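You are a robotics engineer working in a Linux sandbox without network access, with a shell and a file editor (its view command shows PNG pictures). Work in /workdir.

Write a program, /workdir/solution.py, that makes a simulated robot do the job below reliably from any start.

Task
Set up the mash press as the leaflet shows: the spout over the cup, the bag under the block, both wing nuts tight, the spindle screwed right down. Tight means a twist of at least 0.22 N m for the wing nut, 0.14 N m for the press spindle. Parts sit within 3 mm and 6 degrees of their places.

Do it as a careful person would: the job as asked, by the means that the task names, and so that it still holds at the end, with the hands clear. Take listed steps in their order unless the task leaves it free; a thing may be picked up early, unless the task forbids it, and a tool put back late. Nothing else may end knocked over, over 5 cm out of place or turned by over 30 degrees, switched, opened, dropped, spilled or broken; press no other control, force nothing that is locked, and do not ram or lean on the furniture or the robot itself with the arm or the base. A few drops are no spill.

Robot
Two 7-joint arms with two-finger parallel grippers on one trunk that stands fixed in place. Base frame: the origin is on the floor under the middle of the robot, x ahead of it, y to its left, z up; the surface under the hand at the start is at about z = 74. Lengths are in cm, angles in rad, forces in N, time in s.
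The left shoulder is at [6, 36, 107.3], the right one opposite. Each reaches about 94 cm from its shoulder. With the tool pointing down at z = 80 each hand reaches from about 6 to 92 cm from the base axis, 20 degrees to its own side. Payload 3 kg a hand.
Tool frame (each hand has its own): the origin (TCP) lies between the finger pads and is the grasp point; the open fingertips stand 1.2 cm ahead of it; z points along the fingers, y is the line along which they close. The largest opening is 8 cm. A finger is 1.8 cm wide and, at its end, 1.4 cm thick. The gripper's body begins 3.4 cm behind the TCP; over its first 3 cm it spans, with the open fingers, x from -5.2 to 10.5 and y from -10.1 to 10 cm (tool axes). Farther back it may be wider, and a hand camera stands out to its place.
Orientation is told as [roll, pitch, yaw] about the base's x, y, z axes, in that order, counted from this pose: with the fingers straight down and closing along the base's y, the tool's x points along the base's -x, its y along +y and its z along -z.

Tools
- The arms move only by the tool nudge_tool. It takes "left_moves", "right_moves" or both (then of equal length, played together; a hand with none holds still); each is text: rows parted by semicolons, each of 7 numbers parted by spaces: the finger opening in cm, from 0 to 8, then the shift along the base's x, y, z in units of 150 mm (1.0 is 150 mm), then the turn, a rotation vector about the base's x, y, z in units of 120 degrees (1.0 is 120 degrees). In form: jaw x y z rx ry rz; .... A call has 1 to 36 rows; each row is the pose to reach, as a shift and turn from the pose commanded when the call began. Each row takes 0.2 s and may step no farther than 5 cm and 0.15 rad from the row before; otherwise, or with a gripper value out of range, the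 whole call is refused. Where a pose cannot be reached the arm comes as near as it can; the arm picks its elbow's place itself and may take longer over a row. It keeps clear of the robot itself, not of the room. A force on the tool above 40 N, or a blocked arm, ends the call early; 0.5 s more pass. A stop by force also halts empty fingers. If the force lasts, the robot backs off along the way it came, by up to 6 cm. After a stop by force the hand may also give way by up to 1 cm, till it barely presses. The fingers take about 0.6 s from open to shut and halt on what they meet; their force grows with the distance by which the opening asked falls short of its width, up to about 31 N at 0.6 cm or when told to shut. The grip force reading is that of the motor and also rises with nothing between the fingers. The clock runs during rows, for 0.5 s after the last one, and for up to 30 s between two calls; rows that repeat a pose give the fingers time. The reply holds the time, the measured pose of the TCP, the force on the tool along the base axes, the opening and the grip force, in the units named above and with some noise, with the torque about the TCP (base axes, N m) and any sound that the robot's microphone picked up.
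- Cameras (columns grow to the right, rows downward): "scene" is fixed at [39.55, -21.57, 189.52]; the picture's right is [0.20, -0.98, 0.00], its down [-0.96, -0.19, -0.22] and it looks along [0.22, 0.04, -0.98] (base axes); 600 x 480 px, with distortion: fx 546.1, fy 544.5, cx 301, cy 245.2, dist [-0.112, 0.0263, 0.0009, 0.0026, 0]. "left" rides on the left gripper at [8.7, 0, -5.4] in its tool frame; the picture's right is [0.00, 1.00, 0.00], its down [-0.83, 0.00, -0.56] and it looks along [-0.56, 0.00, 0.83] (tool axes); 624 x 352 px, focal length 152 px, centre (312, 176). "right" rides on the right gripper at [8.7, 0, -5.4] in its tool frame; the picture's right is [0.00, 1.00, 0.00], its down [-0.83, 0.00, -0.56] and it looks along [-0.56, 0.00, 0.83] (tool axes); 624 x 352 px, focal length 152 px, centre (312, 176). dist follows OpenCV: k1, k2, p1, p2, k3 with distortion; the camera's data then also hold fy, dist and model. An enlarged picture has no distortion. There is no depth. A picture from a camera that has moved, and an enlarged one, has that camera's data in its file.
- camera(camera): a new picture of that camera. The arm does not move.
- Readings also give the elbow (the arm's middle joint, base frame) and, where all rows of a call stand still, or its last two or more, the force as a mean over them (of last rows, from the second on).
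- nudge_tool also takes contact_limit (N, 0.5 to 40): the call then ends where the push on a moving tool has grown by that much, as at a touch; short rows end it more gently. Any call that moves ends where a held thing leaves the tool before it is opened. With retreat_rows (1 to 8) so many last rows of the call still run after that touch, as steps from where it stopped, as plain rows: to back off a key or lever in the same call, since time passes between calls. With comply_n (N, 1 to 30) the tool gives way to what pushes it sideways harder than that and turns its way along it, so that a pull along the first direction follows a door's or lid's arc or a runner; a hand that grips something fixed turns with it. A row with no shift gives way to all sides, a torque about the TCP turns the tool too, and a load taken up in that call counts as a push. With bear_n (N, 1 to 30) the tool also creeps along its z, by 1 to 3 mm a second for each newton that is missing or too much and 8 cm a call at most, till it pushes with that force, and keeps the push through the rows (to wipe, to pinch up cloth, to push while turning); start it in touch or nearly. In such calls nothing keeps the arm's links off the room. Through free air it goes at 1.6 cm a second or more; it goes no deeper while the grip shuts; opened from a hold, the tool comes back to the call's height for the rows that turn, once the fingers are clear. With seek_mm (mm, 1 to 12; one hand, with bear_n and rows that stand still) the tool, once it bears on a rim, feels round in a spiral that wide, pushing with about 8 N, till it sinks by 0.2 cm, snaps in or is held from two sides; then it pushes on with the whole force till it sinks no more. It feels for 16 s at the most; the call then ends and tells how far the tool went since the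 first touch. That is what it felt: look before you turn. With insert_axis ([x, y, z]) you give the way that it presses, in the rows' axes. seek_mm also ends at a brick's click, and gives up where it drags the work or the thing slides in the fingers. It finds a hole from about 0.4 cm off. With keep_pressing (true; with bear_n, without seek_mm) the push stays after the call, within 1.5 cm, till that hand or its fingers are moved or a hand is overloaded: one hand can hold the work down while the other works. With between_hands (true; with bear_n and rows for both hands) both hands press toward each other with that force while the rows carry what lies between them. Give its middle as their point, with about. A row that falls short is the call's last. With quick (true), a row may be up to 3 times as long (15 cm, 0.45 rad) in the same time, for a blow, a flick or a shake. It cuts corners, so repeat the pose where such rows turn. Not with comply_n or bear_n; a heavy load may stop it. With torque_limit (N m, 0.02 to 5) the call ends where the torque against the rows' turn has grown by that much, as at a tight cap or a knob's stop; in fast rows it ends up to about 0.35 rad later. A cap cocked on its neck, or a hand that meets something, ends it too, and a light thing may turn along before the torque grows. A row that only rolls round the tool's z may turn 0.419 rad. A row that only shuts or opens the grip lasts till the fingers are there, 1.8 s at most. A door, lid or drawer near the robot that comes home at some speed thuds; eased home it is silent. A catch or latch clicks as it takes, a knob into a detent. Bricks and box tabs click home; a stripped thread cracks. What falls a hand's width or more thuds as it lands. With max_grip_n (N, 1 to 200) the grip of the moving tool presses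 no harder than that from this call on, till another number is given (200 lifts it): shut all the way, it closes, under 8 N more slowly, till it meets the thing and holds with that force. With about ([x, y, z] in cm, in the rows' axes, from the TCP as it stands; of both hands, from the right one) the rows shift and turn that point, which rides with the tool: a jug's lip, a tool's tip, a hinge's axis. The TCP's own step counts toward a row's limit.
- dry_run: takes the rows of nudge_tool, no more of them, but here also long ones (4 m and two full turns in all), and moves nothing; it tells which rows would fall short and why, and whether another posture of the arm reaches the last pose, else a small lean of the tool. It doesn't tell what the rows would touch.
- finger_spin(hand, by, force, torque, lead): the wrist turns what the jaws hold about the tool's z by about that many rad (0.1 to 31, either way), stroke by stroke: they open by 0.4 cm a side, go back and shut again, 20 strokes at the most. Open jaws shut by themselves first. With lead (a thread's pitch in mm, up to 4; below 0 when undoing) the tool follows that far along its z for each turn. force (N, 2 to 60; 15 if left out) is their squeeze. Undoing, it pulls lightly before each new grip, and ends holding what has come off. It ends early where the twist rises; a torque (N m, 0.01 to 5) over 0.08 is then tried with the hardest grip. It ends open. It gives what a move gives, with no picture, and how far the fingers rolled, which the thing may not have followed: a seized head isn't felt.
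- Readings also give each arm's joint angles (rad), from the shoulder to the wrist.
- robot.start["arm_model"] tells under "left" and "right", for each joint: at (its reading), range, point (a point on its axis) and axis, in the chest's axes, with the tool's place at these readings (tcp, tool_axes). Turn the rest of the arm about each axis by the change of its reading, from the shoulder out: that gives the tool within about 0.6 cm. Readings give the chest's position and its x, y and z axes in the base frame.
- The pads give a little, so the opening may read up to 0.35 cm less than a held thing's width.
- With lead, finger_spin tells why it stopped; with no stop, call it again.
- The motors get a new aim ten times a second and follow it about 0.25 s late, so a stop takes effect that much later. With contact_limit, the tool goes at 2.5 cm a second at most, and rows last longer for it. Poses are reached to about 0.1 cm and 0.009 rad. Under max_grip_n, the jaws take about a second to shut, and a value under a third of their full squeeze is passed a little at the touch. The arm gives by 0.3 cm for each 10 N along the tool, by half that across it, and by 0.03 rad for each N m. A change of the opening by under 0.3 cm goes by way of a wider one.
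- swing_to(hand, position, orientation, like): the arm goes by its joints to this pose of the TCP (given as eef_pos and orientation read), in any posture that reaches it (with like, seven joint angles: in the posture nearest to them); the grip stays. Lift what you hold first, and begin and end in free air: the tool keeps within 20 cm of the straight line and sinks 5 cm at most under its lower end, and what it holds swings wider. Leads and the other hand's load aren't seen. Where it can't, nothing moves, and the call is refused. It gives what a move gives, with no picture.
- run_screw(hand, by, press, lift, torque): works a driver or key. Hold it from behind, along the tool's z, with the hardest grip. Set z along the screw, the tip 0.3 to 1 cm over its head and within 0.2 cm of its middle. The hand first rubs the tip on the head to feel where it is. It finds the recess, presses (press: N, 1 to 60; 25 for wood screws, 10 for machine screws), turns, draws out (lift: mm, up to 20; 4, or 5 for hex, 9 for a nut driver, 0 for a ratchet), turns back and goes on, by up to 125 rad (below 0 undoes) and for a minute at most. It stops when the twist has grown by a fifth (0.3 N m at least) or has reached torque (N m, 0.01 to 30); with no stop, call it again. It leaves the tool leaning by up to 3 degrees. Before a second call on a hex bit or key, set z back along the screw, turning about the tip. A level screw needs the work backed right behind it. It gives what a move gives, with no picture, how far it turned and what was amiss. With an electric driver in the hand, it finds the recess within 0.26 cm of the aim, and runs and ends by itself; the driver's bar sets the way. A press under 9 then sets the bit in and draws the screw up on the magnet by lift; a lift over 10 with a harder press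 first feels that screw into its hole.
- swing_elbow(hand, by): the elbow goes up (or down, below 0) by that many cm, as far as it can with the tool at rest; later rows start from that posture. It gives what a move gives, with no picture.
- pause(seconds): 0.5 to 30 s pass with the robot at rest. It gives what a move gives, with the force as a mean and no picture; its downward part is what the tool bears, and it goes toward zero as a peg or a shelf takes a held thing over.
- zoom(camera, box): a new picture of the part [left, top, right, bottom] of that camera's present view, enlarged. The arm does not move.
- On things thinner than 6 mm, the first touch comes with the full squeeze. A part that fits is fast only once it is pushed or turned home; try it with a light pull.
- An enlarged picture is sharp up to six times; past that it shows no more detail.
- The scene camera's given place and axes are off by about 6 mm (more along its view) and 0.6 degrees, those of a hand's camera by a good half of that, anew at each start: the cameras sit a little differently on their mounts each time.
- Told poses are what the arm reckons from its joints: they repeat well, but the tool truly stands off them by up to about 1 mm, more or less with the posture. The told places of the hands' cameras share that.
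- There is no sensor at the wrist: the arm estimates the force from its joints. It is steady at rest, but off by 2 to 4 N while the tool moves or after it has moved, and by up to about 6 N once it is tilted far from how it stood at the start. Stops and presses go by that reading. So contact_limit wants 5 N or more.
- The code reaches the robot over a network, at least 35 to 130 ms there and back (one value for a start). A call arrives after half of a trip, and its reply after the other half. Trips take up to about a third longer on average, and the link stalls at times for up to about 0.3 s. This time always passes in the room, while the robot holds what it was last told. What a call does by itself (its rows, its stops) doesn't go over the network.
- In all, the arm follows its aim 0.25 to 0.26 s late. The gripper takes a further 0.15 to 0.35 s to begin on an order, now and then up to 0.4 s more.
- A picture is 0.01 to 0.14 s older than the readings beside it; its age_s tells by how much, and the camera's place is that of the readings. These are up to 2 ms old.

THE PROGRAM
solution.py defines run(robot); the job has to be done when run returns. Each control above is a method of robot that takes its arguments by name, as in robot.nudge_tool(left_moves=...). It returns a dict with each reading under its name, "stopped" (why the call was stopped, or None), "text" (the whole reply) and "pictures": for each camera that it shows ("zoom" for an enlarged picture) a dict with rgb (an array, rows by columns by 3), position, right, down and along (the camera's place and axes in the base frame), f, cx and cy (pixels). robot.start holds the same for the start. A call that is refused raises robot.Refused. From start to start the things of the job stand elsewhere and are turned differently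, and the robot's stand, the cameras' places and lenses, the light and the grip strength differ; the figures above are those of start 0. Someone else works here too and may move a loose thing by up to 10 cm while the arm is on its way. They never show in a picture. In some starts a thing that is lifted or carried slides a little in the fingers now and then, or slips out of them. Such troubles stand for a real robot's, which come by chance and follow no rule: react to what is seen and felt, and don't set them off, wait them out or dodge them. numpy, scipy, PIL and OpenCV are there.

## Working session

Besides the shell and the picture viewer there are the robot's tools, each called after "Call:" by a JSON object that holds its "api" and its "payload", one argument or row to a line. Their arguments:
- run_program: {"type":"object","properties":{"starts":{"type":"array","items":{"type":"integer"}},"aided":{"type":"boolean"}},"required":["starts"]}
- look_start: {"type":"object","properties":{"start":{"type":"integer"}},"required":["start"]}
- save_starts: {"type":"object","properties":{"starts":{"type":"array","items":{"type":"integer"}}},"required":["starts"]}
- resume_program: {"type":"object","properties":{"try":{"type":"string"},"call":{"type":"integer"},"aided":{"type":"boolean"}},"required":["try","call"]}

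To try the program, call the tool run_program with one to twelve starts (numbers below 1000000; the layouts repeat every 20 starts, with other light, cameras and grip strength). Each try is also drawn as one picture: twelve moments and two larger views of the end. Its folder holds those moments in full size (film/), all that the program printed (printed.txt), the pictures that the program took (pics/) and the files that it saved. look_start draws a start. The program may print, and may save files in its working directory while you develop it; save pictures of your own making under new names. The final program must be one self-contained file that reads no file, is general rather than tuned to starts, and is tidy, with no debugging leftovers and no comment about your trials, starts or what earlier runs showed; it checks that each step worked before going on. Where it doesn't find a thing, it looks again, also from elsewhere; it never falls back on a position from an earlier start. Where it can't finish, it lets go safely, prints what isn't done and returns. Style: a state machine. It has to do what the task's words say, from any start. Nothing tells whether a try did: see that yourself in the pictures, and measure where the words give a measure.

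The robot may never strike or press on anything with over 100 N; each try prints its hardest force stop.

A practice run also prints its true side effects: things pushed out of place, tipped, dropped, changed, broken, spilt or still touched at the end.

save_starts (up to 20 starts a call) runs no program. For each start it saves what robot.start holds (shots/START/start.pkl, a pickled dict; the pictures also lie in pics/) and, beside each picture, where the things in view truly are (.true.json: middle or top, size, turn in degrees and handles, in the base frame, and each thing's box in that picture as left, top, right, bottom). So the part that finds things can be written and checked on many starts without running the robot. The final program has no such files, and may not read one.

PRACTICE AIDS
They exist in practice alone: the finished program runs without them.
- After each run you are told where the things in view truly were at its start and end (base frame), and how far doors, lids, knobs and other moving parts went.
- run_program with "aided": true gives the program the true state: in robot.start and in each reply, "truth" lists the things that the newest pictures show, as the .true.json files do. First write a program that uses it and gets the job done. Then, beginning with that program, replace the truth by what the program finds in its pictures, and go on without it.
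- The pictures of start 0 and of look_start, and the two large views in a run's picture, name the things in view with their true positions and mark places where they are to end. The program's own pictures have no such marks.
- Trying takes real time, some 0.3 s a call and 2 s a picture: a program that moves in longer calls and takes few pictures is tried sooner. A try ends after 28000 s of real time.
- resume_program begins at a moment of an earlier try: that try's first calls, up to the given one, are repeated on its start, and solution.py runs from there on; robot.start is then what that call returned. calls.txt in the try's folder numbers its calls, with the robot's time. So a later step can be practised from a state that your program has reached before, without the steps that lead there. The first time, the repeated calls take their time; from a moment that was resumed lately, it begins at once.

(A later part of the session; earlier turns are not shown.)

```bash
cd /workdir; sed -n 400,460p runs/059_start82/log.txt | cut -c1-260; cat src/60_plan.py
```

```text
   place [ 54.37 -44.18  75.2 ] tilt 0.0 | true [54.4, -44.1, 75.2] yaw 73.0 tilt 0 err [-0.03 -0.08  0.  ] cpu 0.3
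== GRIP nut @337 t=658
   #338 elbow swing_elbow [24.41, -34.11, 134.19] q5=0.3 None
   #339 t=662 r n3 p=[54.38, -44.14, 78.03] o=[0.0, -0.002, 1.273] F=[1.7, -1.0, 0.6] Tz=0.03 w=3.77 el=132 q1=0.2 q5=0.4 
   #340 t=664 r n10 p=[54.41, -44.21, 75.54] o=[0.0, -0.002, 1.273] F=[0.8, -1.4, 0.5] Tz=0.03 w=3.77 el=131 q1=0.2 q5=0.5 
   #341 t=665 r n1 p=[54.42, -44.19, 75.43] o=[0.002, -0.002, 1.273] F=[0.7, -0.9, 0.3] Tz=0.04 w=1.8 el=131 q1=0.2 q5=0.5 
   held [ 54.42 -44.19  75.13] tilt 0.2 | true [54.5, -44.2, 75.2] yaw 73.0 tilt 0 err [-0.08  0.01 -0.07] bias 0.23 change [ 0.23  0.03 -0.01 -0.   -0.17  0.22]
== CARRY nut @342 t=665
   #343 elbow swing_elbow [28.78, -34.3, 130.59] q5=0.5 None
   #344 t=671 r n18 p=[67.0, -26.9, 97.6] o=[0.002, 0.001, 0.594] F=[1.3, -0.2, -2.0] Tz=-0.13 w=0.0 el=134 q1=0.6 q5=0.2 stopped in row 18 (right hand): the held thing left the tool; the commanded pose is now the measured one heard: thud
   #346 t=674 r n1 p=[66.99, -26.91, 97.6] o=[0.002, 0.001, 0.594] F=[1.1, -0.1, -1.7] Tz=-0.14 w=3.8 el=134 q1=0.6 q5=0.2 
nut: it slipped from the fingers
== INSPECT nut @346 t=674
   #347 elbow swing_elbow [22.49, -28.81, 134.49] q5=0.2 None
   #348 t=677 r n8 p=[66.96, -26.82, 99.45] o=[-0.002, 0.0, 1.251] F=[1.3, -1.5, -1.2] Tz=-0.28 w=3.8 el=135 q1=0.6 q5=0.2 
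   #350 elbow swing_elbow [21.99, -30.11, 135.19] q5=0.2 None
   #351 t=681 r n15 p=[67.0, -26.82, 99.4] o=[0.0, -0.002, -0.353] F=[0.2, -0.7, -1.0] Tz=-0.14 w=3.8 el=135 q1=0.7 q5=0.2 
   belief 0.17 edge 0.20 colour 0.31 spill 0.33 views [349, 352]
   seen [ 66.67 -26.71  93.93] tilt 3.2 | true [66.9, -33.4, 75.2] yaw 54.0 tilt 0 err [-0.23  6.69 18.73] off seat [ -0.38   0.12   0.74  -0.18   3.2  -17.64]
nut: it is not in its seat
== SEARCH nut @352 t=681
   #353 elbow swing_elbow [22.2, -31.11, 135.23] q5=0.1 None
   #354 t=687 r n11 p=[66.21, -21.95, 105.03] o=[0.0, -0.002, -1.421] F=[0.5, -0.7, -0.8] Tz=0.01 w=3.8 el=136 q1=0.6 q5=0.1 
   #356 elbow swing_elbow [20.2, -30.09, 136.09] q5=0.1 None
   #357 t=691 r n15 p=[62.02, -27.64, 104.97] o=[0.002, -0.002, 0.148] F=[1.1, -0.8, -1.7] Tz=-0.04 w=3.8 el=138 q1=0.5 q5=0.0 
   #359 t=695 r n15 p=[67.75, -31.86, 105.0] o=[-0.002, 0.003, 1.716] F=[-1.0, -1.2, 0.7] Tz=-0.08 w=3.8 el=136 q1=0.3 q5=0.1 
   #361 t=699 r n15 p=[71.96, -26.17, 104.98] o=[0.002, 0.0, -2.991] F=[-0.2, -1.7, -0.4] Tz=0.04 w=3.8 el=134 q1=0.2 q5=0.0 
   search 0.65 [ 66.79 -33.54  75.2 ] tilt 0.0 | true [66.9, -33.4, 75.2] yaw 54.0 tilt 0 err [-0.11 -0.14  0.  ]
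   place [ 66.83 -33.43  75.2 ] tilt 0.0 | true [66.9, -33.4, 75.2] yaw 54.0 tilt 0 err [-0.07 -0.03  0.  ] cpu 12.9
== PLAN nut @362 t=699
   plan right hold 2 cost 1.7 grasp [ 66.83 -33.43  75.57   1.33   0.15  -0.04] release [ 54.   -44.    75.77   0.8    0.11  -0.1 ] seats False tipped 0.00>0.00 cpu 1.7
== APPROACH nut @362 t=699
   #363 t=717 r n19 p=[66.83, -33.45, 91.97] o=[-0.003, -0.152, 1.323] F=[0.7, -1.3, -0.1] Tz=0.03 w=4.41 el=134 q1=0.3 q5=0.4 
   #364 elbow swing_elbow [24.69, -32.99, 133.9] q5=0.4 None
   #365 t=720 r n4 p=[66.74, -33.47, 86.47] o=[0.0, -0.15, 1.326] F=[1.1, -1.3, -0.9] Tz=-0.01 w=4.41 el=132 q1=0.3 q5=0.4 stopped in row 3 (right hand): the force on the tool passed its limit at 40 N (the readings are from after the stops so far: 1, the harde
nut: could not get over it
   place [ 66.83 -33.43  75.2 ] tilt 0.0 | true [66.9, -33.4, 75.2] yaw 54.0 tilt 0 err [-0.07 -0.03  0.  ] cpu 0.1
== SEARCH nut @365 t=720
   #366 elbow swing_elbow [27.18, -32.51, 131.91] q5=0.4 None
   #367 t=725 r n19 p=[76.79, -32.98, 100.95] o=[-0.002, -0.002, -3.101] F=[0.3, -0.9, -1.0] Tz=-0.09 w=4.41 el=130 q1=0.1 q5=0.0  stops so far: 1, the hardest at 40 N
   #369 t=728 r n15 p=[67.27, -43.43, 100.97] o=[0.0, -0.004, 1.616] F=[-0.1, -1.1, -1.1] Tz=-0.21 w=4.41 el=136 q1=0.1 q5=0.1  stops so far: 1, the hardest at 40 N
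   #371 t=732 r n15 p=[56.82, -33.78, 101.0] o=[-0.002, 0.002, 0.045] F=[1.3, -1.9, -1.0] Tz=-0.11 w=4.41 el=139 q1=0.3 q5=-0.0  stops so far: 1, the hardest at 40 N
   #373 t=736 r n15 p=[66.42, -23.48, 100.99] o=[0.001, 0.0, -1.531] F=[1.1, -0.5, 0.0] Tz=0.08 w=4.41 el=136 q1=0.5 q5=0.1  stops so far: 1, the hardest at 40 N
   search 0.68 [ 66.78 -33.54  75.2 ] tilt 0.0 | true [66.9, -33.4, 75.2] yaw 54.0 tilt 0 err [-0.12 -0.14  0.  ]
   place [ 66.78 -33.54  75.2 ] tilt 0.0 | true [66.9, -33.4, 75.2] yaw 54.0 tilt 0 err [-0.12 -0.14  0.  ] cpu 1.7
== PLAN nut @374 t=736
   plan right hold 2 cost 2.1 grasp [ 66.78 -33.54  75.57   1.35   0.15  -0.03] release [ 54.   -44.    75.77   0.82   0.11  -0.1 ] seats False tipped 0.00>0.00 cpu 1.4
== APPROACH nut @374 t=736
   #375 t=745 r n26 p=[66.82, -33.49, 95.99] o=[0.002, -0.149, 1.347] F=[-0.1, -0.5, -0.3] Tz=0.03 w=4.41 el=135 q1=0.0 q5=0.2  stops so far: 1, the hardest at 40 N
   #376 t=746 r n5 p=[66.8, -33.57, 81.54] o=[0.002, -0.148, 1.346] F=[-0.5, -0.6, 0.2] Tz=0.0 w=4.41 el=130 q1=0.0 q5=0.3  stops so far: 1, the hardest at 40 N
   belief 0.70 edge 0.83 colour 0.64 spill 0.04 views [377]
   place [ 66.81 -33.5   75.2 ] tilt 0.0 | true [66.9, -33.4, 75.2] yaw 54.0 tilt 0 err [-0.09 -0.1   0.  ] cpu 0.2
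== GRIP nut @377 t=746
   #378 t=749 r n3 p=[66.79, -33.48, 78.03] o=[0.002, -0.149, 1.355] F=[0.5, -0.2, 0.0] Tz=-0.04 w=4.41 el=128 q1=0.0 q5=0.3  stops so far: 1, the hardest at 40 N
   #379 t=751 r n10 p=[66.8, -33.52, 75.62] o=[0.002, -0.149, 1.355] F=[-0.1, -0.4, -0.9] Tz=0.15 w=4.41 el=126 q1=0.0 q5=0.3  stops so far: 1, the hardest at 40 N
   #380 t=752 r n1 p=[66.79, -33.51, 75.61] o=[0.002, -0.149, 1.355] F=[0.1, -0.4, -0.9] Tz=0.14 w=1.8 el=126 q1=0.0 q5=0.3  stops so far: 1, the hardest at 40 N
   held [ 66.79 -33.51  75.24] tilt 0.1 | true [66.8, -33.4, 75.2] yaw 54.0 tilt 0 err [-0.01 -0.11  0.04] bias 0.35 change [ 0.22  0.17 -0.18  0.12 -0.27 -0.78]
== CARRY nut @381 t=752
   #382 t=756 r n16 p=[54.01, -43.99, 78.61] o=[0.003, -0.146, 0.819] F=[1.2, -0.8, -1.3] Tz=-0.04 w=1.77 el=133 q1=-0.1 q5=0.5  stops so far: 1, the hardest at 40 N
   #383 t=757 r n2 p=[54.01, -43.97, 77.76] o=[-0.004, -0.152, 0.819] F=[1.1, -0.4, -1.8] Tz=0.02 w=1.77 el=133 q1=-0.1 q5=0.6  stops so far: 1, the hardest at 40 N
== SET_DOWN nut @383 t=757
# ------------------------------------------------------------------------------------ planning

PITCHES = 0.15 * np.arange(-7, 8)
LEANS = np.array([pose(turn=(roll, 0, 0)) @ pose(turn=(0, pitch, 0)) @ FINGERS_DOWN
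                  for pitch, roll in product(0.1 * np.arange(-13, 14), 0.25 * np.arange(-3, 4))])
FAR = 2.0
STAGING_COST = 1.0


def gap_to(pieces, tool, points):
    """How near the points come to pieces that ride with the tool; FAR at the most."""
    local = (points - tool[:3, 3]) @ tool[:3, :3]
    local = local[(local[:, 2] > -10.4 - FAR) & (np.abs(local[:, 1]) < 10.2 + FAR)
                  & (np.abs(local[:, 0] - 2.85) < 8.05 + FAR) & (local[:, 2] < 1.2 + FAR)]
    return distance(placed(pieces), local).min(initial=FAR)


def lowest(pieces, tool):
    """The height above the table of the lowest corner of boxes that ride with the tool."""
    ups = tool[..., 2, :]
    corners = [ups @ piece.frame[:, 3] - np.abs(ups[..., :3]) @ piece.half for piece in pieces]
    return np.min(corners, axis=0) - TABLE


def detours(start, goal):
    """The stops of ways to the goal: straight, or in a curve to come in from one side."""
    yield [start, goal]
    for radius, angle, aside in product((11, 18), np.arange(12) * PI / 6, (-9, 0, 9)):
        gate = shifted(goal, radius * np.cos(angle), radius * np.sin(angle))
        bend = shifted((start + gate) / 2, *unit((gate - start)[1::-1]) * (aside, -aside))
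        if all(41 < x < 86 and -52 < y < max(start[1], goal[1]) + 3 for x, y in (gate[:2], bend[:2])):
            yield [start, bend, gate, goal]


class Relief:
    """The height of what stands on the table, each thing taken 1.1 cm wider all round."""
    CORNER, CELL = np.array([0.0, -120.0]), 0.25

    def __init__(self, points):
        heights = np.zeros((520, 800), np.float32)
        np.maximum.at(heights, self.cells(points), points[:, 2] - TABLE)
        self.heights = cv2.dilate(heights, cv2.getStructuringElement(cv2.MORPH_ELLIPSE, (9, 9)))

    def cells(self, points):
        cells = ((points[..., :2] - self.CORNER) / self.CELL).astype(int).clip(0, (519, 799))
        return cells[..., 0], cells[..., 1]

    def under(self, points):
        return self.heights[self.cells(points)]


@dataclass
class Plan:
    """One pick and place: to the thing's seat, or to a better spot on the table."""
    hand: Hand
    hold: Hold
    grasp: np.ndarray           # the stance in which the thing is gripped
    held: np.ndarray            # the thing's pose in the tool frame once it is gripped
    cost: float
    release: np.ndarray = None  # the stance in which it is let go
    seats: bool = False
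    seen: np.ndarray = None     # the thing's pose in the tool frame by its outline alone
    misses: int = 0


class Planner:
    """Chooses grasps and paths for one thing, keeping clear of all the others."""

    def __init__(self, scene, thing=None):
        self.scene, self.thing = scene, thing
        self.points = scene.cloud(thing)
        self.tree = cKDTree(self.points)

    def room(self, hand, stance, pieces, load=None):
        """The joints' ease and the clearance of arm, hand and load (points in the tool frame)."""
        ease, links = hand.posture(stance)
        tool = tool_pose(stance)
        if ease < 0.03 or lowest(pieces, tool) < 0.03:
            return -1.0, -1.0
        beside = np.minimum(self.tree.query(links, distance_upper_bound=12)[0], links[:, 2] - TABLE)
        gaps = [gap_to(pieces, tool, self.points), (beside - GIRTHS).min() / (2 + lean_of(stance))]
        if load is not None:
            gaps.append(self.tree.query(carry(tool, load), distance_upper_bound=FAR)[0].min())
        return ease, min(gaps)

    def cost(self, hand, stance, hold):
        """The risk of a stance with open fingers; endless where it is out of the question."""
        ease, gap = self.room(hand, stance, hold.gripper)
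        if gap < 0.12:
            return np.inf
        return (1.5 * max(0.5 - ease, 0) + 0.5 * max(1 / gap - 1 / 1.3, 0)
                + 0.02 * abs(stance[3] - hand.bearing(tool_pose(stance)) - 0.4 * hand.sign))

    def reaches(self, hands, place, rolls=(0.0,)):
        """Ways to grip the thing at this place, not yet checked, the plainest first."""
        plans = []
        for hold, roll in product(self.thing.kind.holds, rolls):
            frame = place @ hold.frame
            slope = roll + (0.0 if hold.by_tips else np.arcsin(np.clip(frame[2, 0], -1, 1)))
            for side, pitch in product((-1, 1), PITCHES if abs(frame[2, 0]) < 0.48 + abs(roll) else ()):
                tool = (yawed(yaw_of(frame), *frame[:3, 3]) @ pose(turn=(0, -slope, 0))
                        @ pose(turn=(pitch, 0, 0)) @ yawed(side * PI / 2) @ FINGERS_DOWN @ pose(z=-hold.back))
                lift = max(hold.floor + 0.25 - lowest(hold.gripper[:6], tool), 0.0)
                tool[2, 3] += lift
                tool[:2, 3] += hold.by_tips * np.clip(2 * tool[2, 0], -0.28, 0.28) * tool[:2, 0]
                for skew in hold.skews if lift < (1.05 if hold.by_tips else 0.85) else ():
                    turned = yawed(skew, *frame[:2, 3]) @ pose(*-frame[:2, 3]) @ tool
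                    failed = sum(np.linalg.norm((turned - other)[:3] * (8, 8, 8, 1)) < 4
                                 for other in self.thing.failures)
                    cost = (hold.risk + 0.8 * (abs(pitch) + abs(slope) + abs(skew) + lift) + 3 * abs(roll)
                            + 0.6 * failed)
                    plans += [Plan(hand, hold, hand.stance_for(turned), inverse(tool) @ place,
                                   cost + 0.3 * (hand.sign < 0)) for hand in hands]
        return sorted(plans, key=lambda plan: plan.cost)

    def grasp_cost(self, plan, place):
        """The cost of a plan with the risk of its grasp added."""
        own = carry(place, self.thing.kind.cloud)
        cost = self.cost(plan.hand, plan.grasp, plan.hold)
        if np.isinf(cost) or gap_to(plan.hold.gripper, tool_pose(plan.grasp), own) < 0.1:
            return np.inf
        if plan.hand.posture(shifted(plan.grasp, z=HOVER))[0] < 0:
            return np.inf
        return plan.cost + cost

    def best_release(self, plan, places, most_lean):
        """The cost and the stance of the best way to put the held thing at one of these places."""
        options = [(np.inf, None)]
        for place in places:
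            stance = plan.hand.stance_for(place @ inverse(plan.held))
            if lean_of(stance) < most_lean and plan.hand.posture(shifted(stance, z=HOVER))[0] > 0:
                options.append((self.cost(plan.hand, stance, plan.hold) + lean_of(stance), stance))
        return min(options, key=lambda option: option[0])

    def direct(self, hand, place, limit=np.inf):
        """The best plan that takes the thing from this place to its seat, if any is below limit."""
        seat = self.scene.seat_of(self.thing) @ pose(z=self.thing.drop)
        step = {"pan": 2 * PI, "beam": PI}.get(self.thing.name, PI / 16)
        seats = [seat @ yawed(yaw) for yaw in np.arange(0, 2 * PI, step)]
        best, known = None, {}
        for plan in self.reaches([hand], place):
            if plan.hold.seats and plan.cost < limit and (cost := self.grasp_cost(plan, place)) < limit:
                key = (plan.held[:3, 2:] if len(seats) > 2 else plan.held).round(2).tobytes()
                if key not in known:
                    known[key] = self.best_release(plan, seats, 0.85)
                cost += known[key][0] + 4 * max(plan.held[0, 2] - 0.2, 0)   # its foot is to stay in view
                if cost < limit:
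                    limit = cost
                    best = replace(plan, cost=limit, release=known[key][1], seats=True)
        return best

    def spots(self, hand, start):
        """Free spots on the table within easy reach of this and the right hand, the best first."""
        grid = np.array(list(product(range(44, 66, 2), range(-50 if hand.sign > 0 else -20, 14, 2))), float)
        free = cKDTree(self.points[:, :2]).query(grid)[0]
        merit = np.minimum(free, 13) - 0.06 * np.linalg.norm(grid - start, axis=1)
        merit -= 0.1 * np.abs(grid[:, 0] - 54)
        spots = []
        for spot in grid[np.argsort(-merit)]:
            if all(np.linalg.norm(spot - other) > 7 for other in spots):
                spots.append(spot)
        return spots[:5]

    def attitudes(self, plan):
        """The best ways to set the held thing down, as (cost, its pose over the table's origin).

        A fallen thing is to be turned till it settles by itself as it rests. Failing that, it is
        laid squarely on its side, where it stays and can be gripped better.
        """
        kind = self.thing.kind
        tools = tool_pose(plan.grasp)[None] if kind.rests(self.thing.place) else LEANS
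        places = tools @ plan.held
        points = carry_each(places, kind.cloud)
        bottoms = points[..., 2].min(axis=1)
        falls = np.maximum(bottoms - TABLE + 0.45 - lowest(plan.hold.gripper, tools), 0.0)
        before, after = abs(kind.tipped(self.thing.place)), np.abs(kind.tipped(places))
        costs = np.where(after < 0.7, 3 * after + 1.5 * (after > 0.45),
                         11 - 3 * np.clip(before, PI / 2, 2.2) + 3 * np.abs(after - PI / 2))
        costs += 1.5 * falls + (PI - tilt_of(tools)) ** 2
        return [(costs[k], pose(*-points[k, :, :2].mean(axis=0), TABLE + falls[k] - bottoms[k]) @ places[k])
                for k in np.argsort(costs)[:2] if falls[k] < 2.5]

    def staged(self, plan, lying, right):
        """The plan with a spot added to set the thing down, from which the right hand can go on."""
        kind, best = self.thing.kind, replace(plan, cost=99.0)
        for spot in self.spots(plan.hand, plan.grasp[:2]):
            moved = [yawed(yaw, *spot) @ lying for yaw in np.arange(12) * PI / 6]
            moved = [place for place in moved
                     if self.tree.query(carry(place, kind.cloud), distance_upper_bound=FAR)[0].min() > 1.5]
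            for places in [[place] for place in moved] if kind.period_at(lying) else [moved]:
                cost, release = self.best_release(plan, places, 1.5)
                cost += plan.cost
                if cost < best.cost and kind.rests(self.thing.place):
                    onward = self.direct(right, kind.settled(places[0]), best.cost - cost)
                    cost += onward.cost if onward else np.inf
                if cost < best.cost:
                    best = replace(plan, cost=cost, release=release)
            if best.release is not None:
                return best
        return None

    def by_stages(self, hands, rolls):
        """The best plan that sets the thing down elsewhere, with the pads rolled off its faces that far."""
        place, options = self.thing.place, []
        for plan in self.reaches(hands, place, rolls):
            promising = len(options) < 6 or plan.cost < options[5][0].cost
            if promising and np.isfinite(cost := self.grasp_cost(plan, place)):
                options += [(replace(plan, cost=cost + more), lying) for more, lying in self.attitudes(plan)]
                options.sort(key=lambda option: option[0].cost)
        return next(filter(None, (self.staged(*option, hands[0]) for option in options[:6])), None)

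    def plan(self, hands):
        """The best next pick and place for the thing; None if there is none."""
        right, place = hands[0], self.thing.place
        direct = self.direct(right, place) if abs(self.thing.kind.tipped(place)) < 0.13 else None
        if direct and direct.cost < STAGING_COST + 0.6:
            return direct
        staged = self.by_stages(hands, (0.0,))
        if direct:
            return staged if staged and staged.cost + STAGING_COST < direct.cost else direct
        return staged or self.by_stages(hands, (-0.35, -0.18, 0.18, 0.35))

    def path(self, hand, goal, held=None):
        """Stances that lead to the goal; None if there is no way."""
        start, pieces = hand.stance, gripper(max(hand.jaw, hand.width))
        load = None if held is None else carry(held, self.thing.kind.skin)
        low = [] if held is None else self.low_ways(start, goal, pieces, load)
        for floor, gap, choice in ((2.0, 1.0, low), (7.0, 1.5, self.high_ways(hand, start, goal))):
            for ways in choice:
                if all(self.passable(hand, stance, pieces, load, floor, gap)
                       for stance in between(ways, 2.0, 0.2)):
                    return [*ways, goal]
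        return None

    def passable(self, hand, stance, pieces, load, floor, gap):
        tool = tool_pose(stance)
        bottom = lowest(pieces, tool) if load is None else carry(tool, load)[:, 2].min() - TABLE
        return bottom > floor and self.room(hand, stance, pieces, load)[1] > gap

    @staticmethod
    def high_ways(hand, start, goal):
        """Ways up, across and down, the lowest first."""
        middle = stance_at(*hand.shoulder[:2] + 56 * unit((start + goal)[:2] / 2 - hand.shoulder[:2]),
                           0.0, (start[3] + goal[3]) / 2)
        for stops, height in product(([start, goal], [start, middle, goal]), TABLE + np.arange(10, 39, 4)):
            yield [np.r_[stop[:2], max(stop[2], height), stop[3:]] for stop in stops]

    def low_ways(self, start, goal, pieces, load):
        """Ways on which a load stays low and over bare table; where a fall does least harm first."""
        relief, body = Relief(self.points), np.vstack([load, skin(pieces, 1.5)[0]])
        options = []
        for stops in detours(start * (1, 1, 0, 1, 1, 1), goal * (1, 1, 0, 1, 1, 1)):
            ways = np.array([stops[0], *between(stops, 2.0, 0.13)])
            points = np.array([carry(tool_pose(stance), body) for stance in ways])
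            ground = relief.under(points)
            for floor in (3.0, 8.0, 14.0):
                need = TABLE + (np.maximum(ground + 2.0, floor) - points[..., 2]).max(axis=1)
                need = np.maximum(ndimage.maximum_filter1d(need, 3), np.r_[start[2], 0 * need[2:], goal[2]])
                heights = np.minimum(np.maximum.accumulate(need), np.maximum.accumulate(need[::-1])[::-1])
                fall = heights + points[:, :len(load), 2].min(axis=1) - TABLE
                harm = np.where(ground[:, :len(load)].max(axis=1) > 0, 3 * fall + 5, fall)
                rows = 1 + np.abs(np.diff(heights, prepend=start[2])) / 4
                rows[-1] += (heights[-1] - goal[2]) / 4
                options.append((harm @ rows, np.c_[ways[:, :2], heights, ways[:, 3:]]))
        return [ways for _, ways in sorted(options, key=lambda option: option[0])]
```

```bash
cd /workdir; cat devlib.py; sed -n 1,40p t_plan.py; cat src/20_shapes.py | sed -n 120,175p; grep -n "def gripper" -A22 src/*.py
```

```text
import pickle,glob,time,sys,os,types
from PIL import Image, ImageDraw
from mont import montage
for f in sorted(glob.glob('/workdir/src/*.py')): exec(compile(open(f).read(),f,'exec'))
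np.set_printoptions(precision=2,suppress=True,linewidth=170)
STARTS=list(range(20))
def true_pose(t):
    n=t['name']; x,y,z=t['centre']; a=np.radians(t['yaw'])
    if n=='drip cup': return 'cup',yawed(0,x,y,z-1.8)
    if n=='perforated barrel': return 'barrel',yawed(0,x,y,z-3.3)
    if n=='cassava mash bag': return 'bag',yawed(a,x,y,z-2.6)
    if n=='pressing block': return 'block',yawed(0,x,y,z-1.8)
    if n=='cross beam': return 'beam',yawed(a-PI/2,x,y,z-1.4)
    if n=='wing nut': return 'nut',yawed(a,x,y,z-1.2)
    if n=='drip pan': return 'pan',yawed(a+PI/2,x,y,z-1.0)@pose(1.7)
    if n=='press spindle': return 'spindle',yawed(a,x,y,z)@pose(turn=(np.radians(t['tilt']),0,0))@pose(z=-5)
    return n,yawed(a,x,y,z)
def load(run):
    L=pickle.load(open(f'/workdir/runs/{run}/log.pkl','rb'))
    H={s:types.SimpleNamespace(side=s,mount=np.eye(4),white=None) for s in('left','right')}; V=[];T={}
    for l in L:
        h=H[l['hand']]; h.tool=l['tool']; h.width=l['width']; v=View(l,h); v.log=l; V.append(v)
        for t in l.get('truth') or []: T[t['name'],tuple(t['centre'])]=true_pose(t)
    return H,V,list(T.values())
def draw(v,items,scale=1):
    im=Image.fromarray(v.rgb.astype(np.uint8)); im=im.resize((int(im.width*scale),int(im.height*scale)),Image.BICUBIC); d=ImageDraw.Draw(im)
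    for kind,P,*rest in items:
        t=Trace(v,KINDS[kind] if isinstance(kind,str) else kind,P,rest[0] if rest else ())
        for u,w in (t.pixels+.5)*scale: d.rectangle((u-.5,w-.5,u+.5,w+.5),fill=(0,255,0))
    return im
def vec(P): return np.r_[P[:3,3],np.degrees(Rotation.from_matrix(P[:3,:3]).as_rotvec())]
def loadc(k):
    H,V,T=load(f'020_start{k}')
    for h in H.values(): h.white=table_grey([v for v in V if v.hand is h])
    P,H['left'].mount,H['right'].mount=pickle.load(open(f'/workdir/tmp/cal{k}.pkl','rb'))
    return H,V,T,P
def crop(v,items,c,r,size=460):
    m=v.project(np.array(c,float)); rp=r*v.scale(np.array(c,float)); s=size/(2*rp)
    return draw(v,items,s).crop(tuple(int(x*s) for x in (*(m-rp),*(m+rp))))
def fake_link(k=0):
    st=pickle.load(open(f'/workdir/shots/{k}/start.pkl','rb'))
    return Link(types.SimpleNamespace(start=st))
def load_run(run):
    """views, snaps and hands of a dev run"""
    L=pickle.load(open(f'/workdir/runs/{run}/views.pkl','rb')); S=pickle.load(open(f'/workdir/runs/{run}/snaps.pkl','rb'))
    H={s:types.SimpleNamespace(side=s,mount=S[-1]['hands'][s][0],white=S[-1]['hands'][s][1]) for s in('left','right')}; V={}
    for l in L:
        h=H[l['side']]; h.tool=l['tool']; h.width=l['width']; t=l['told']
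        v=View(dict(rgb=l['rgb'] if l['rgb'].ndim==3 else cv2.imdecode(l['rgb'],1),f=l['focal'],cx=l['centre'][0]+.5,cy=l['centre'][1]+.5,position=t[:3,3],right=t[:3,0],down=t[:3,1],along=t[:3,2]),h); v.log=l; v.n=l['n']; V[l['n']]=v
    return V,S,H
def scene_at(S,n,which=0):
    s=[s for s in S if s['n']==n][which]; sc=Scene()
    for t,d in zip(sc.things,s['things']): vars(t).update(d)
    return sc,s
def stack(ims,cols=1):
    w=max(i.width for i in ims); h=max(i.height for i in ims); o=Image.new('RGB',(w*cols,h*-(-len(ims)//cols)))
    for k,i in enumerate(ims): o.paste(i,(k%cols*w,k//cols*h))
    return o
from devlib import *
link=fake_link(); hands=[Hand(link,'right'),Hand(link,'left')]
def world(k):
    S=Scene()
    for t,p in zip(S.things,pickle.load(open(f'tmp/world{k}.pkl','rb'))): t.place=p
    if S.things[2].place is None: S.things[2].place=S.press.place@pose(18,-62)
    for t in S.parts[2:3]+S.parts[5:6]: pass
    return S
def desc(S,t,p):
    P=Planner(S,t); e,g=P.room(p.hand,p.grasp,p.hold.gripper); e2,g2=P.room(p.hand,p.release,p.hold.gripper)
    return f"{t.name}:{p.hand.side[0]}{'' if p.seats else '*'} c{p.cost:.1f} h{t.kind.holds.index(p.hold)} lean{lean_of(p.grasp):.1f} e{e:.2f} g{g:.1f} -> "+('' if p.seats else f"({p.release[0]:.0f},{p.release[1]:.0f})")+f" yaw{p.release[3]:.1f} lean{lean_of(p.release):.1f} e{e2:.2f} g{g2:.1f}"
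if __name__=='__main__':
  for k in eval(sys.argv[1]):
    S=world(k); print('layout',k)
    for t in S.parts:
        for n in range(4):
            t0=time.time(); p=Planner(S,t).plan(hands)
            if p is None: print('   ',t.name,'NO PLAN',vec(t.place),f'{time.time()-t0:.0f}s'); break
            if len(sys.argv)>2 or p.cost>1.2 or time.time()-t0>8: print('   ',vec(t.place)[:2].round(),desc(S,t,p),f'{time.time()-t0:.0f}s',flush=True)
            t.place=tool_pose(p.release)@p.held
            if p.seats: break
        t.place=S.press.place@t.seat

def placed(pieces, place=np.eye(4)):
    """Solids: pieces with the frames that they have where their thing stands."""
    return [(piece, place @ piece.frame) for piece in pieces]


def distance(solids, points):
    """Signed distance of the points from the nearest solid; a little short off its corners."""
    flat = points.reshape(-1, 3)
    nearest = np.full(len(flat), 99.0)
    for piece, frame in solids:
        nearest = np.minimum(nearest, piece.distance((flat - frame[:3, 3]) @ frame[:3, :3]))
    return nearest.reshape(points.shape[:-1])


def near_line(solids, points, eye):
    """Those of the solids that may lie between the points and the eye."""
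    middle = points.mean(axis=0)
    centres = np.array([frame[:3, 3] for _, frame in solids]) - eye
    sizes = np.linalg.norm([piece.half for piece, _ in solids], axis=1)
    shares = (centres @ (middle - eye) / np.sum((middle - eye) ** 2)).clip(0, 1)
    gaps = np.linalg.norm(centres - shares[:, None] * (middle - eye), axis=1) - sizes
    return [solids[k] for k in np.flatnonzero(gaps < np.linalg.norm(points - middle, axis=1).max())]


def hidden(solids, points, eye):
    """Which points the solids hide from the eye."""
    blocked = np.zeros(len(points), bool)
    if len(points) and solids:
        for piece, frame in near_line(solids, points, eye):
            starts = (points - frame[:3, 3]) @ frame[:3, :3]
            blocked |= piece.blocks(starts, (eye - points) @ frame[:3, :3])
    return blocked


def outline(solids, eye, step):
    """Points on the edges and contours of the solids, and the directions in which these run."""
    points, ways = [], []
    for piece, frame in solids:
        for run, along in piece.outline((eye - frame[:3, 3]) @ frame[:3, :3], step):
            points.append(carry(frame, run))
            ways.append(unit(along) @ frame[:3, :3].T)
    return np.concatenate(points), np.concatenate(ways)


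def skin(pieces, step):
    """Points on a thing's surface, with the colour of each."""
    runs = [(carry(piece.frame, run), piece.colour) for piece in pieces for run in piece.skin(step)]
    points = np.concatenate([run for run, _ in runs])
    colours = np.concatenate([[colour] * len(run) for run, colour in runs])
    outer = distance(placed(pieces), points) > -SKIN
    return points[outer], colours[outer]


src/25_things.py:52:def gripper(opening):
src/25_things.py-53-    """The hand in its tool frame: two fingers of three pieces each, then its body and camera."""
src/25_things.py-54-    finger = (0.0, 1.4, (-0.5, 1.2)), (0.2, 2.1, (-1.6, -0.5)), (0.8, 2.6, (-3.4, -1.6))
src/25_things.py-55-    return [
src/25_things.py-56-        *[box((-0.9, 0.9), sorted(side * (opening / 2 + y) for y in (inner, outer)), zs)
src/25_things.py-57-          for side, (inner, outer, zs) in product((-1, 1), finger)],
src/25_things.py-58-        box((-2.2, 2.2), (-10.2, 10.2), (-6.0, -3.4)),
src/25_things.py-59-        box((-3.2, 3.2), (-10.2, 10.2), (-10.4, -6.0)),
src/25_things.py-60-        box((-5.2, -2.9), (-1.6, 1.6), (-8.2, -3.8)),
src/25_things.py-61-        box((3.2, 9.0), (-1.3, 1.3), (-10.4, -7.0)),
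src/25_things.py-62-        box((7.0, 10.9), (-1.3, 1.3), (-8.1, -4.5)),
src/25_things.py-63-    ]
src/25_things.py-64-
src/25_things.py-65-
src/25_things.py-66-@dataclass(eq=False)
src/25_things.py-67-class Hold:
src/25_things.py-68-    """A way to grip a thing: the pads close along the x of this frame, at its origin."""
src/25_things.py-69-    frame: np.ndarray
src/25_things.py-70-    width: float
src/25_things.py-71-    opening: float
src/25_things.py-72-    force: float = 200.0
src/25_things.py-73-    seats: bool = True          # whether the thing can go to its seat in this hold
src/25_things.py-74-    skews: tuple = (0.0,)       # turns of the fingers that the thing follows as they shut
```

```bash
cd /workdir; cat runs/059_start79/printed.txt | head -20; sed -n 30,90p runs/059_start79/log.txt | cut -c1-250
```

```text
cup: it is not where it was
cup: it slipped from the fingers
cup: it is not in its seat
cup: not found on the table
cup: it is not in its seat
cup: not found on the table
cup: it is not in its seat
cup: not found on the table
cup: it is not in its seat
cup: not found on the table
cup: it is not in its seat
cup: not found on the table
cup: it is not in its seat
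cup: not found on the table
cup: it is not in its seat
cup: not found on the table
cup: it is not in its seat
cup: not found on the table
cup: it is not in its seat
cup: not found on the table
cup: it is not where it was
   place [55.2  -2.48 75.8 ] tilt 0.0 | true [56.2, 3.7, 75.8] yaw -137.0 tilt 0 err [-1.   -6.18  0.  ] cpu 0.3
== SEARCH cup @37 t=102
   #38 t=107 r n18 p=[49.53, 5.78, 101.01] o=[0.0, 0.0, -0.974] F=[0.9, 2.3, -0.5] Tz=0.03 w=6.4 el=136 q1=0.9 q5=0.0 
   #40 t=111 r n15 p=[46.97, -8.14, 100.97] o=[0.005, 0.002, 0.597] F=[1.5, 0.7, 0.2] Tz=0.04 w=6.4 el=139 q1=0.7 q5=-0.0 
   #42 t=115 r n15 p=[60.85, -10.76, 100.96] o=[-0.002, 0.004, 2.169] F=[-1.9, 0.5, 0.4] Tz=0.04 w=6.4 el=136 q1=0.6 q5=0.1 
   #44 t=119 r n15 p=[63.46, 3.18, 100.98] o=[0.005, 0.0, -2.548] F=[1.2, 0.6, 0.5] Tz=0.13 w=6.4 el=131 q1=0.6 q5=-0.0 
   search 0.72 [56.23  3.69 75.8 ] tilt 0.0 | true [56.2, 3.7, 75.8] yaw -137.0 tilt 0 err [ 0.03 -0.01  0.  ]
   place [56.23  3.69 75.8 ] tilt 0.0 | true [56.2, 3.7, 75.8] yaw -137.0 tilt 0 err [ 0.03 -0.01  0.  ] cpu 0.9
== PLAN cup @45 t=119
   plan right hold 11 cost 0.1 grasp [56.23  3.69 76.7   1.31 -0.    0.  ] release [ 62.08 -18.98  77.3    0.2   -0.     0.  ] seats True tipped 0.00>0.00 cpu 0.8
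== APPROACH cup @45 t=119
   #46 t=125 r n21 p=[56.28, 3.64, 84.01] o=[0.0, 0.0, 1.313] F=[0.4, 2.2, 0.4] Tz=0.1 w=6.4 el=129 q1=1.0 q5=0.3 
   #47 elbow swing_elbow [22.19, -17.31, 128.6] q5=0.3 None
   #48 t=127 r n2 p=[56.25, 3.67, 82.75] o=[0.0, 0.0, 1.314] F=[1.2, 2.4, -0.3] Tz=0.14 w=6.4 el=128 q1=1.0 q5=0.3 
   belief 0.75 edge 0.85 colour 0.68 spill 0.02 views [49]
   place [56.2   3.73 75.8 ] tilt 0.0 | true [56.2, 3.7, 75.8] yaw -137.0 tilt 0 err [0.   0.03 0.  ] cpu 0.2
== GRIP cup @49 t=127
   #50 elbow swing_elbow [22.57, -16.91, 128.0] q5=0.3 None
   #51 t=130 r n3 p=[56.2, 3.69, 79.19] o=[0.002, 0.0, 1.314] F=[-0.2, 0.2, 0.3] Tz=0.05 w=6.4 el=126 q1=0.9 q5=0.3 
   #52 t=133 r n10 p=[56.12, 3.73, 76.68] o=[0.0, 0.0, 1.314] F=[0.6, 0.9, 1.2] Tz=0.12 w=6.4 el=125 q1=0.9 q5=0.3 
   #53 t=135 r n1 p=[56.12, 3.74, 76.69] o=[0.0, 0.0, 1.314] F=[0.6, 1.4, 1.1] Tz=0.07 w=4.66 el=125 q1=0.9 q5=0.3 
   held [56.12  3.74 75.79] tilt 0.0 | true [56.1, 3.7, 75.8] yaw -136.0 tilt 0 err [ 0.02  0.04 -0.01] bias 0.14 change [-0.   -0.04  0.13 -0.11 -0.11  0.  ]
== CARRY cup @54 t=135
   #55 elbow swing_elbow [27.41, -19.01, 125.1] q5=0.0 None
   #56 t=140 r n14 p=[62.07, -18.92, 80.35] o=[0.0, 0.004, 0.197] F=[-1.9, 2.3, 1.3] Tz=0.04 w=4.18 el=130 q1=0.5 q5=0.2 
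== SEAT cup @56 t=140
   #57 elbow swing_elbow [27.22, -25.5, 129.78] q5=0.2 None
   held [ 62.07 -18.92  79.45] tilt 0.2 | true [61.9, -18.8, 76.8] yaw 151.0 tilt 11 err [ 0.17 -0.12  2.65] slid 0.84 change [-0.28 -0.76 -0.   -2.62  3.81 -0.05]
   #59 t=142 r n2 p=[62.07, -18.89, 80.35] o=[0.0, 0.004, 0.197] F=[0.6, 1.9, 1.6] Tz=0.09 w=0.0 el=130 q1=0.5 q5=0.2 stopped in row 1 (right hand): the held thing left the tool; the commanded pose is now the measured one
   #60 t=145 r n9 p=[62.44, -18.89, 78.49] o=[-0.031, -0.033, 0.197] F=[1.0, 0.6, 0.1] Tz=0.02 w=0.0 el=129 q1=0.6 q5=0.2 
   #61 t=147 r n7 p=[62.43, -18.89, 77.12] o=[-0.031, -0.042, 0.197] F=[-3.3, 0.0, 4.4] Tz=0.04 w=0.0 el=128 q1=0.5 q5=0.2 
   #62 t=153 r n1 p=[62.42, -18.88, 77.14] o=[-0.037, -0.04, 0.197] F=[-0.2, 2.0, 2.2] Tz=0.0 w=0.0 el=128 q1=0.6 q5=0.2 
cup: it slipped from the fingers
== INSPECT cup @62 t=153
   #63 elbow swing_elbow [28.6, -24.51, 127.99] q5=0.2 None
   #64 t=156 r n7 p=[62.1, -19.03, 97.5] o=[0.0, 0.002, -0.202] F=[0.6, 0.9, 0.7] Tz=0.04 w=0.0 el=136 q1=0.7 q5=0.1 
   #66 t=160 r n15 p=[62.08, -18.98, 97.55] o=[-0.002, -0.002, 1.396] F=[2.3, 1.4, 1.5] Tz=0.13 w=0.0 el=136 q1=0.5 q5=0.1 
   belief 0.02 edge 0.69 colour 0.00 spill 0.00 views [65, 67]
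   seen [ 62.1  -19.12  74.61] tilt 2.7 | true [62.0, -19.2, 96.8] yaw -140.0 tilt 5 err [  0.1    0.08 -22.19] off seat [ 0.1  -0.19 -1.79 -1.43 -2.32 -0.18]
cup: it is not in its seat
== SEARCH cup @67 t=160
   #68 t=164 r n18 p=[67.38, -17.53, 104.98] o=[-0.002, 0.0, -2.85] F=[0.1, 0.6, 0.4] Tz=0.0 w=0.0 el=135 q1=0.3 q5=0.0 
   #70 t=168 r n15 p=[63.95, -23.75, 104.95] o=[0.0, 0.0, 1.864] F=[0.3, 1.9, 0.1] Tz=0.01 w=0.0 el=137 q1=0.3 q5=0.0 
   #72 t=172 r n15 p=[57.77, -20.4, 105.0] o=[-0.003, -0.003, 0.288] F=[2.0, 0.3, 1.0] Tz=0.11 w=0.04 el=139 q1=0.4 q5=-0.0 
   #74 t=176 r n15 p=[61.12, -14.18, 104.94] o=[-0.003, -0.002, -1.279] F=[1.0, -0.1, -0.3] Tz=-0.14 w=0.04 el=137 q1=0.6 q5=0.0 
== SURVEY cup @75 t=176
   #76 t=184 r n15 p=[33.98, -50.03, 112.03] o=[0.005, -0.002, 0.0] F=[-1.3, 0.5, 1.2] Tz=0.0 w=0.07 el=130 q1=0.3 q5=-0.5 
   #77 t=186 l n9 p=[45.92, 18.93, 106.96] o=[-0.002, 0.251, 0.3] F=[-0.1, -1.8, -0.2] Tz=-0.06 w=7.99 el=140 q1=-0.3 q5=0.3 
   #79 t=188 l n6 p=[67.98, 13.01, 106.95] o=[0.0, 0.0, -0.002] F=[-0.8, -1.7, 0.5] Tz=-0.05 w=7.99 el=133 q1=-0.2 q5=-0.3 
   #81 t=192 l n12 p=[60.03, 19.02, 106.96] o=[0.0, 0.099, -1.267] F=[-0.6, -0.9, 0.6] Tz=-0.09 w=7.99 el=138 q1=-0.4 q5=-0.2 
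   #83 t=195 l n14 p=[62.02, 14.98, 107.0] o=[0.0, 0.201, -2.696] F=[-1.6, 0.1, -0.9] Tz=-0.05 w=7.99 el=138 q1=-0.5 q5=-0.3 
   #85 t=201 l n26 p=[34.05, 50.01, 111.99] o=[0.0, 0.0, 0.002] F=[0.3, -1.1, -0.4] Tz=-0.06 w=7.99 el=133 q1=-1.0 q5=0.4 
   #86 t=204 r n7 p=[46.02, -26.92, 107.0] o=[-0.003, 0.25, 0.3] F=[0.6, 3.0, 0.9] Tz=0.16 w=0.18 el=140 q1=0.8 q5=-0.2 
   #88 t=206 r n9 p=[61.95, -61.08, 106.99] o=[0.0, 0.002, 0.105] F=[-0.2, 2.9, -1.7] Tz=0.1 w=0.18 el=136 q1=0.4 q5=0.3 
   #90 t=208 r n6 p=[72.09, -41.02, 106.97] o=[0.0, 0.001, 0.295] F=[-0.3, 1.2, -0.7] Tz=0.06 w=0.22 el=133 q1=0.5 q5=0.3 
   #92 t=211 r n7 p=[70.01, -12.95, 107.02] o=[-0.003, 0.101, 0.602] F=[-1.5, 0.6, 0.5] Tz=-0.03 w=0.22 el=131 q1=0.8 q5=0.3 
   #94 t=214 r n12 p=[60.03, -22.96, 106.94] o=[0.002, 0.0, 1.868] F=[-0.3, 1.6, 0.2] Tz=0.06 w=0.3 el=139 q1=0.7 q5=0.0 
   #96 t=218 r n14 p=[67.94, -33.01, 107.03] o=[0.004, 0.148, -2.981] F=[-1.7, 1.7, 0.8] Tz=0.08 w=0.3 el=137 q1=0.6 q5=0.1 
   #98 t=226 r n36 p=[58.0, -16.99, 106.99] o=[0.0, 0.0, -0.998] F=[-0.1, 2.4, -0.9] Tz=-0.03 w=0.33 el=139 q1=0.8 q5=0.0 
   found [('press', [72.1, -19.0, -0.0]), ('leaflet', [90.0, -19.0, -0.0]), ('leaflet', [90.2, -81.1, 0.1]), ('new stone', [64.6, -62.5, 0.3]), ('old stone', [79.0, -62.5, 0.1]), ('holder', [78.1, -48.5, 0.1]), ('cup', None), ('pan', [53.8, 13.7, -4.
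```

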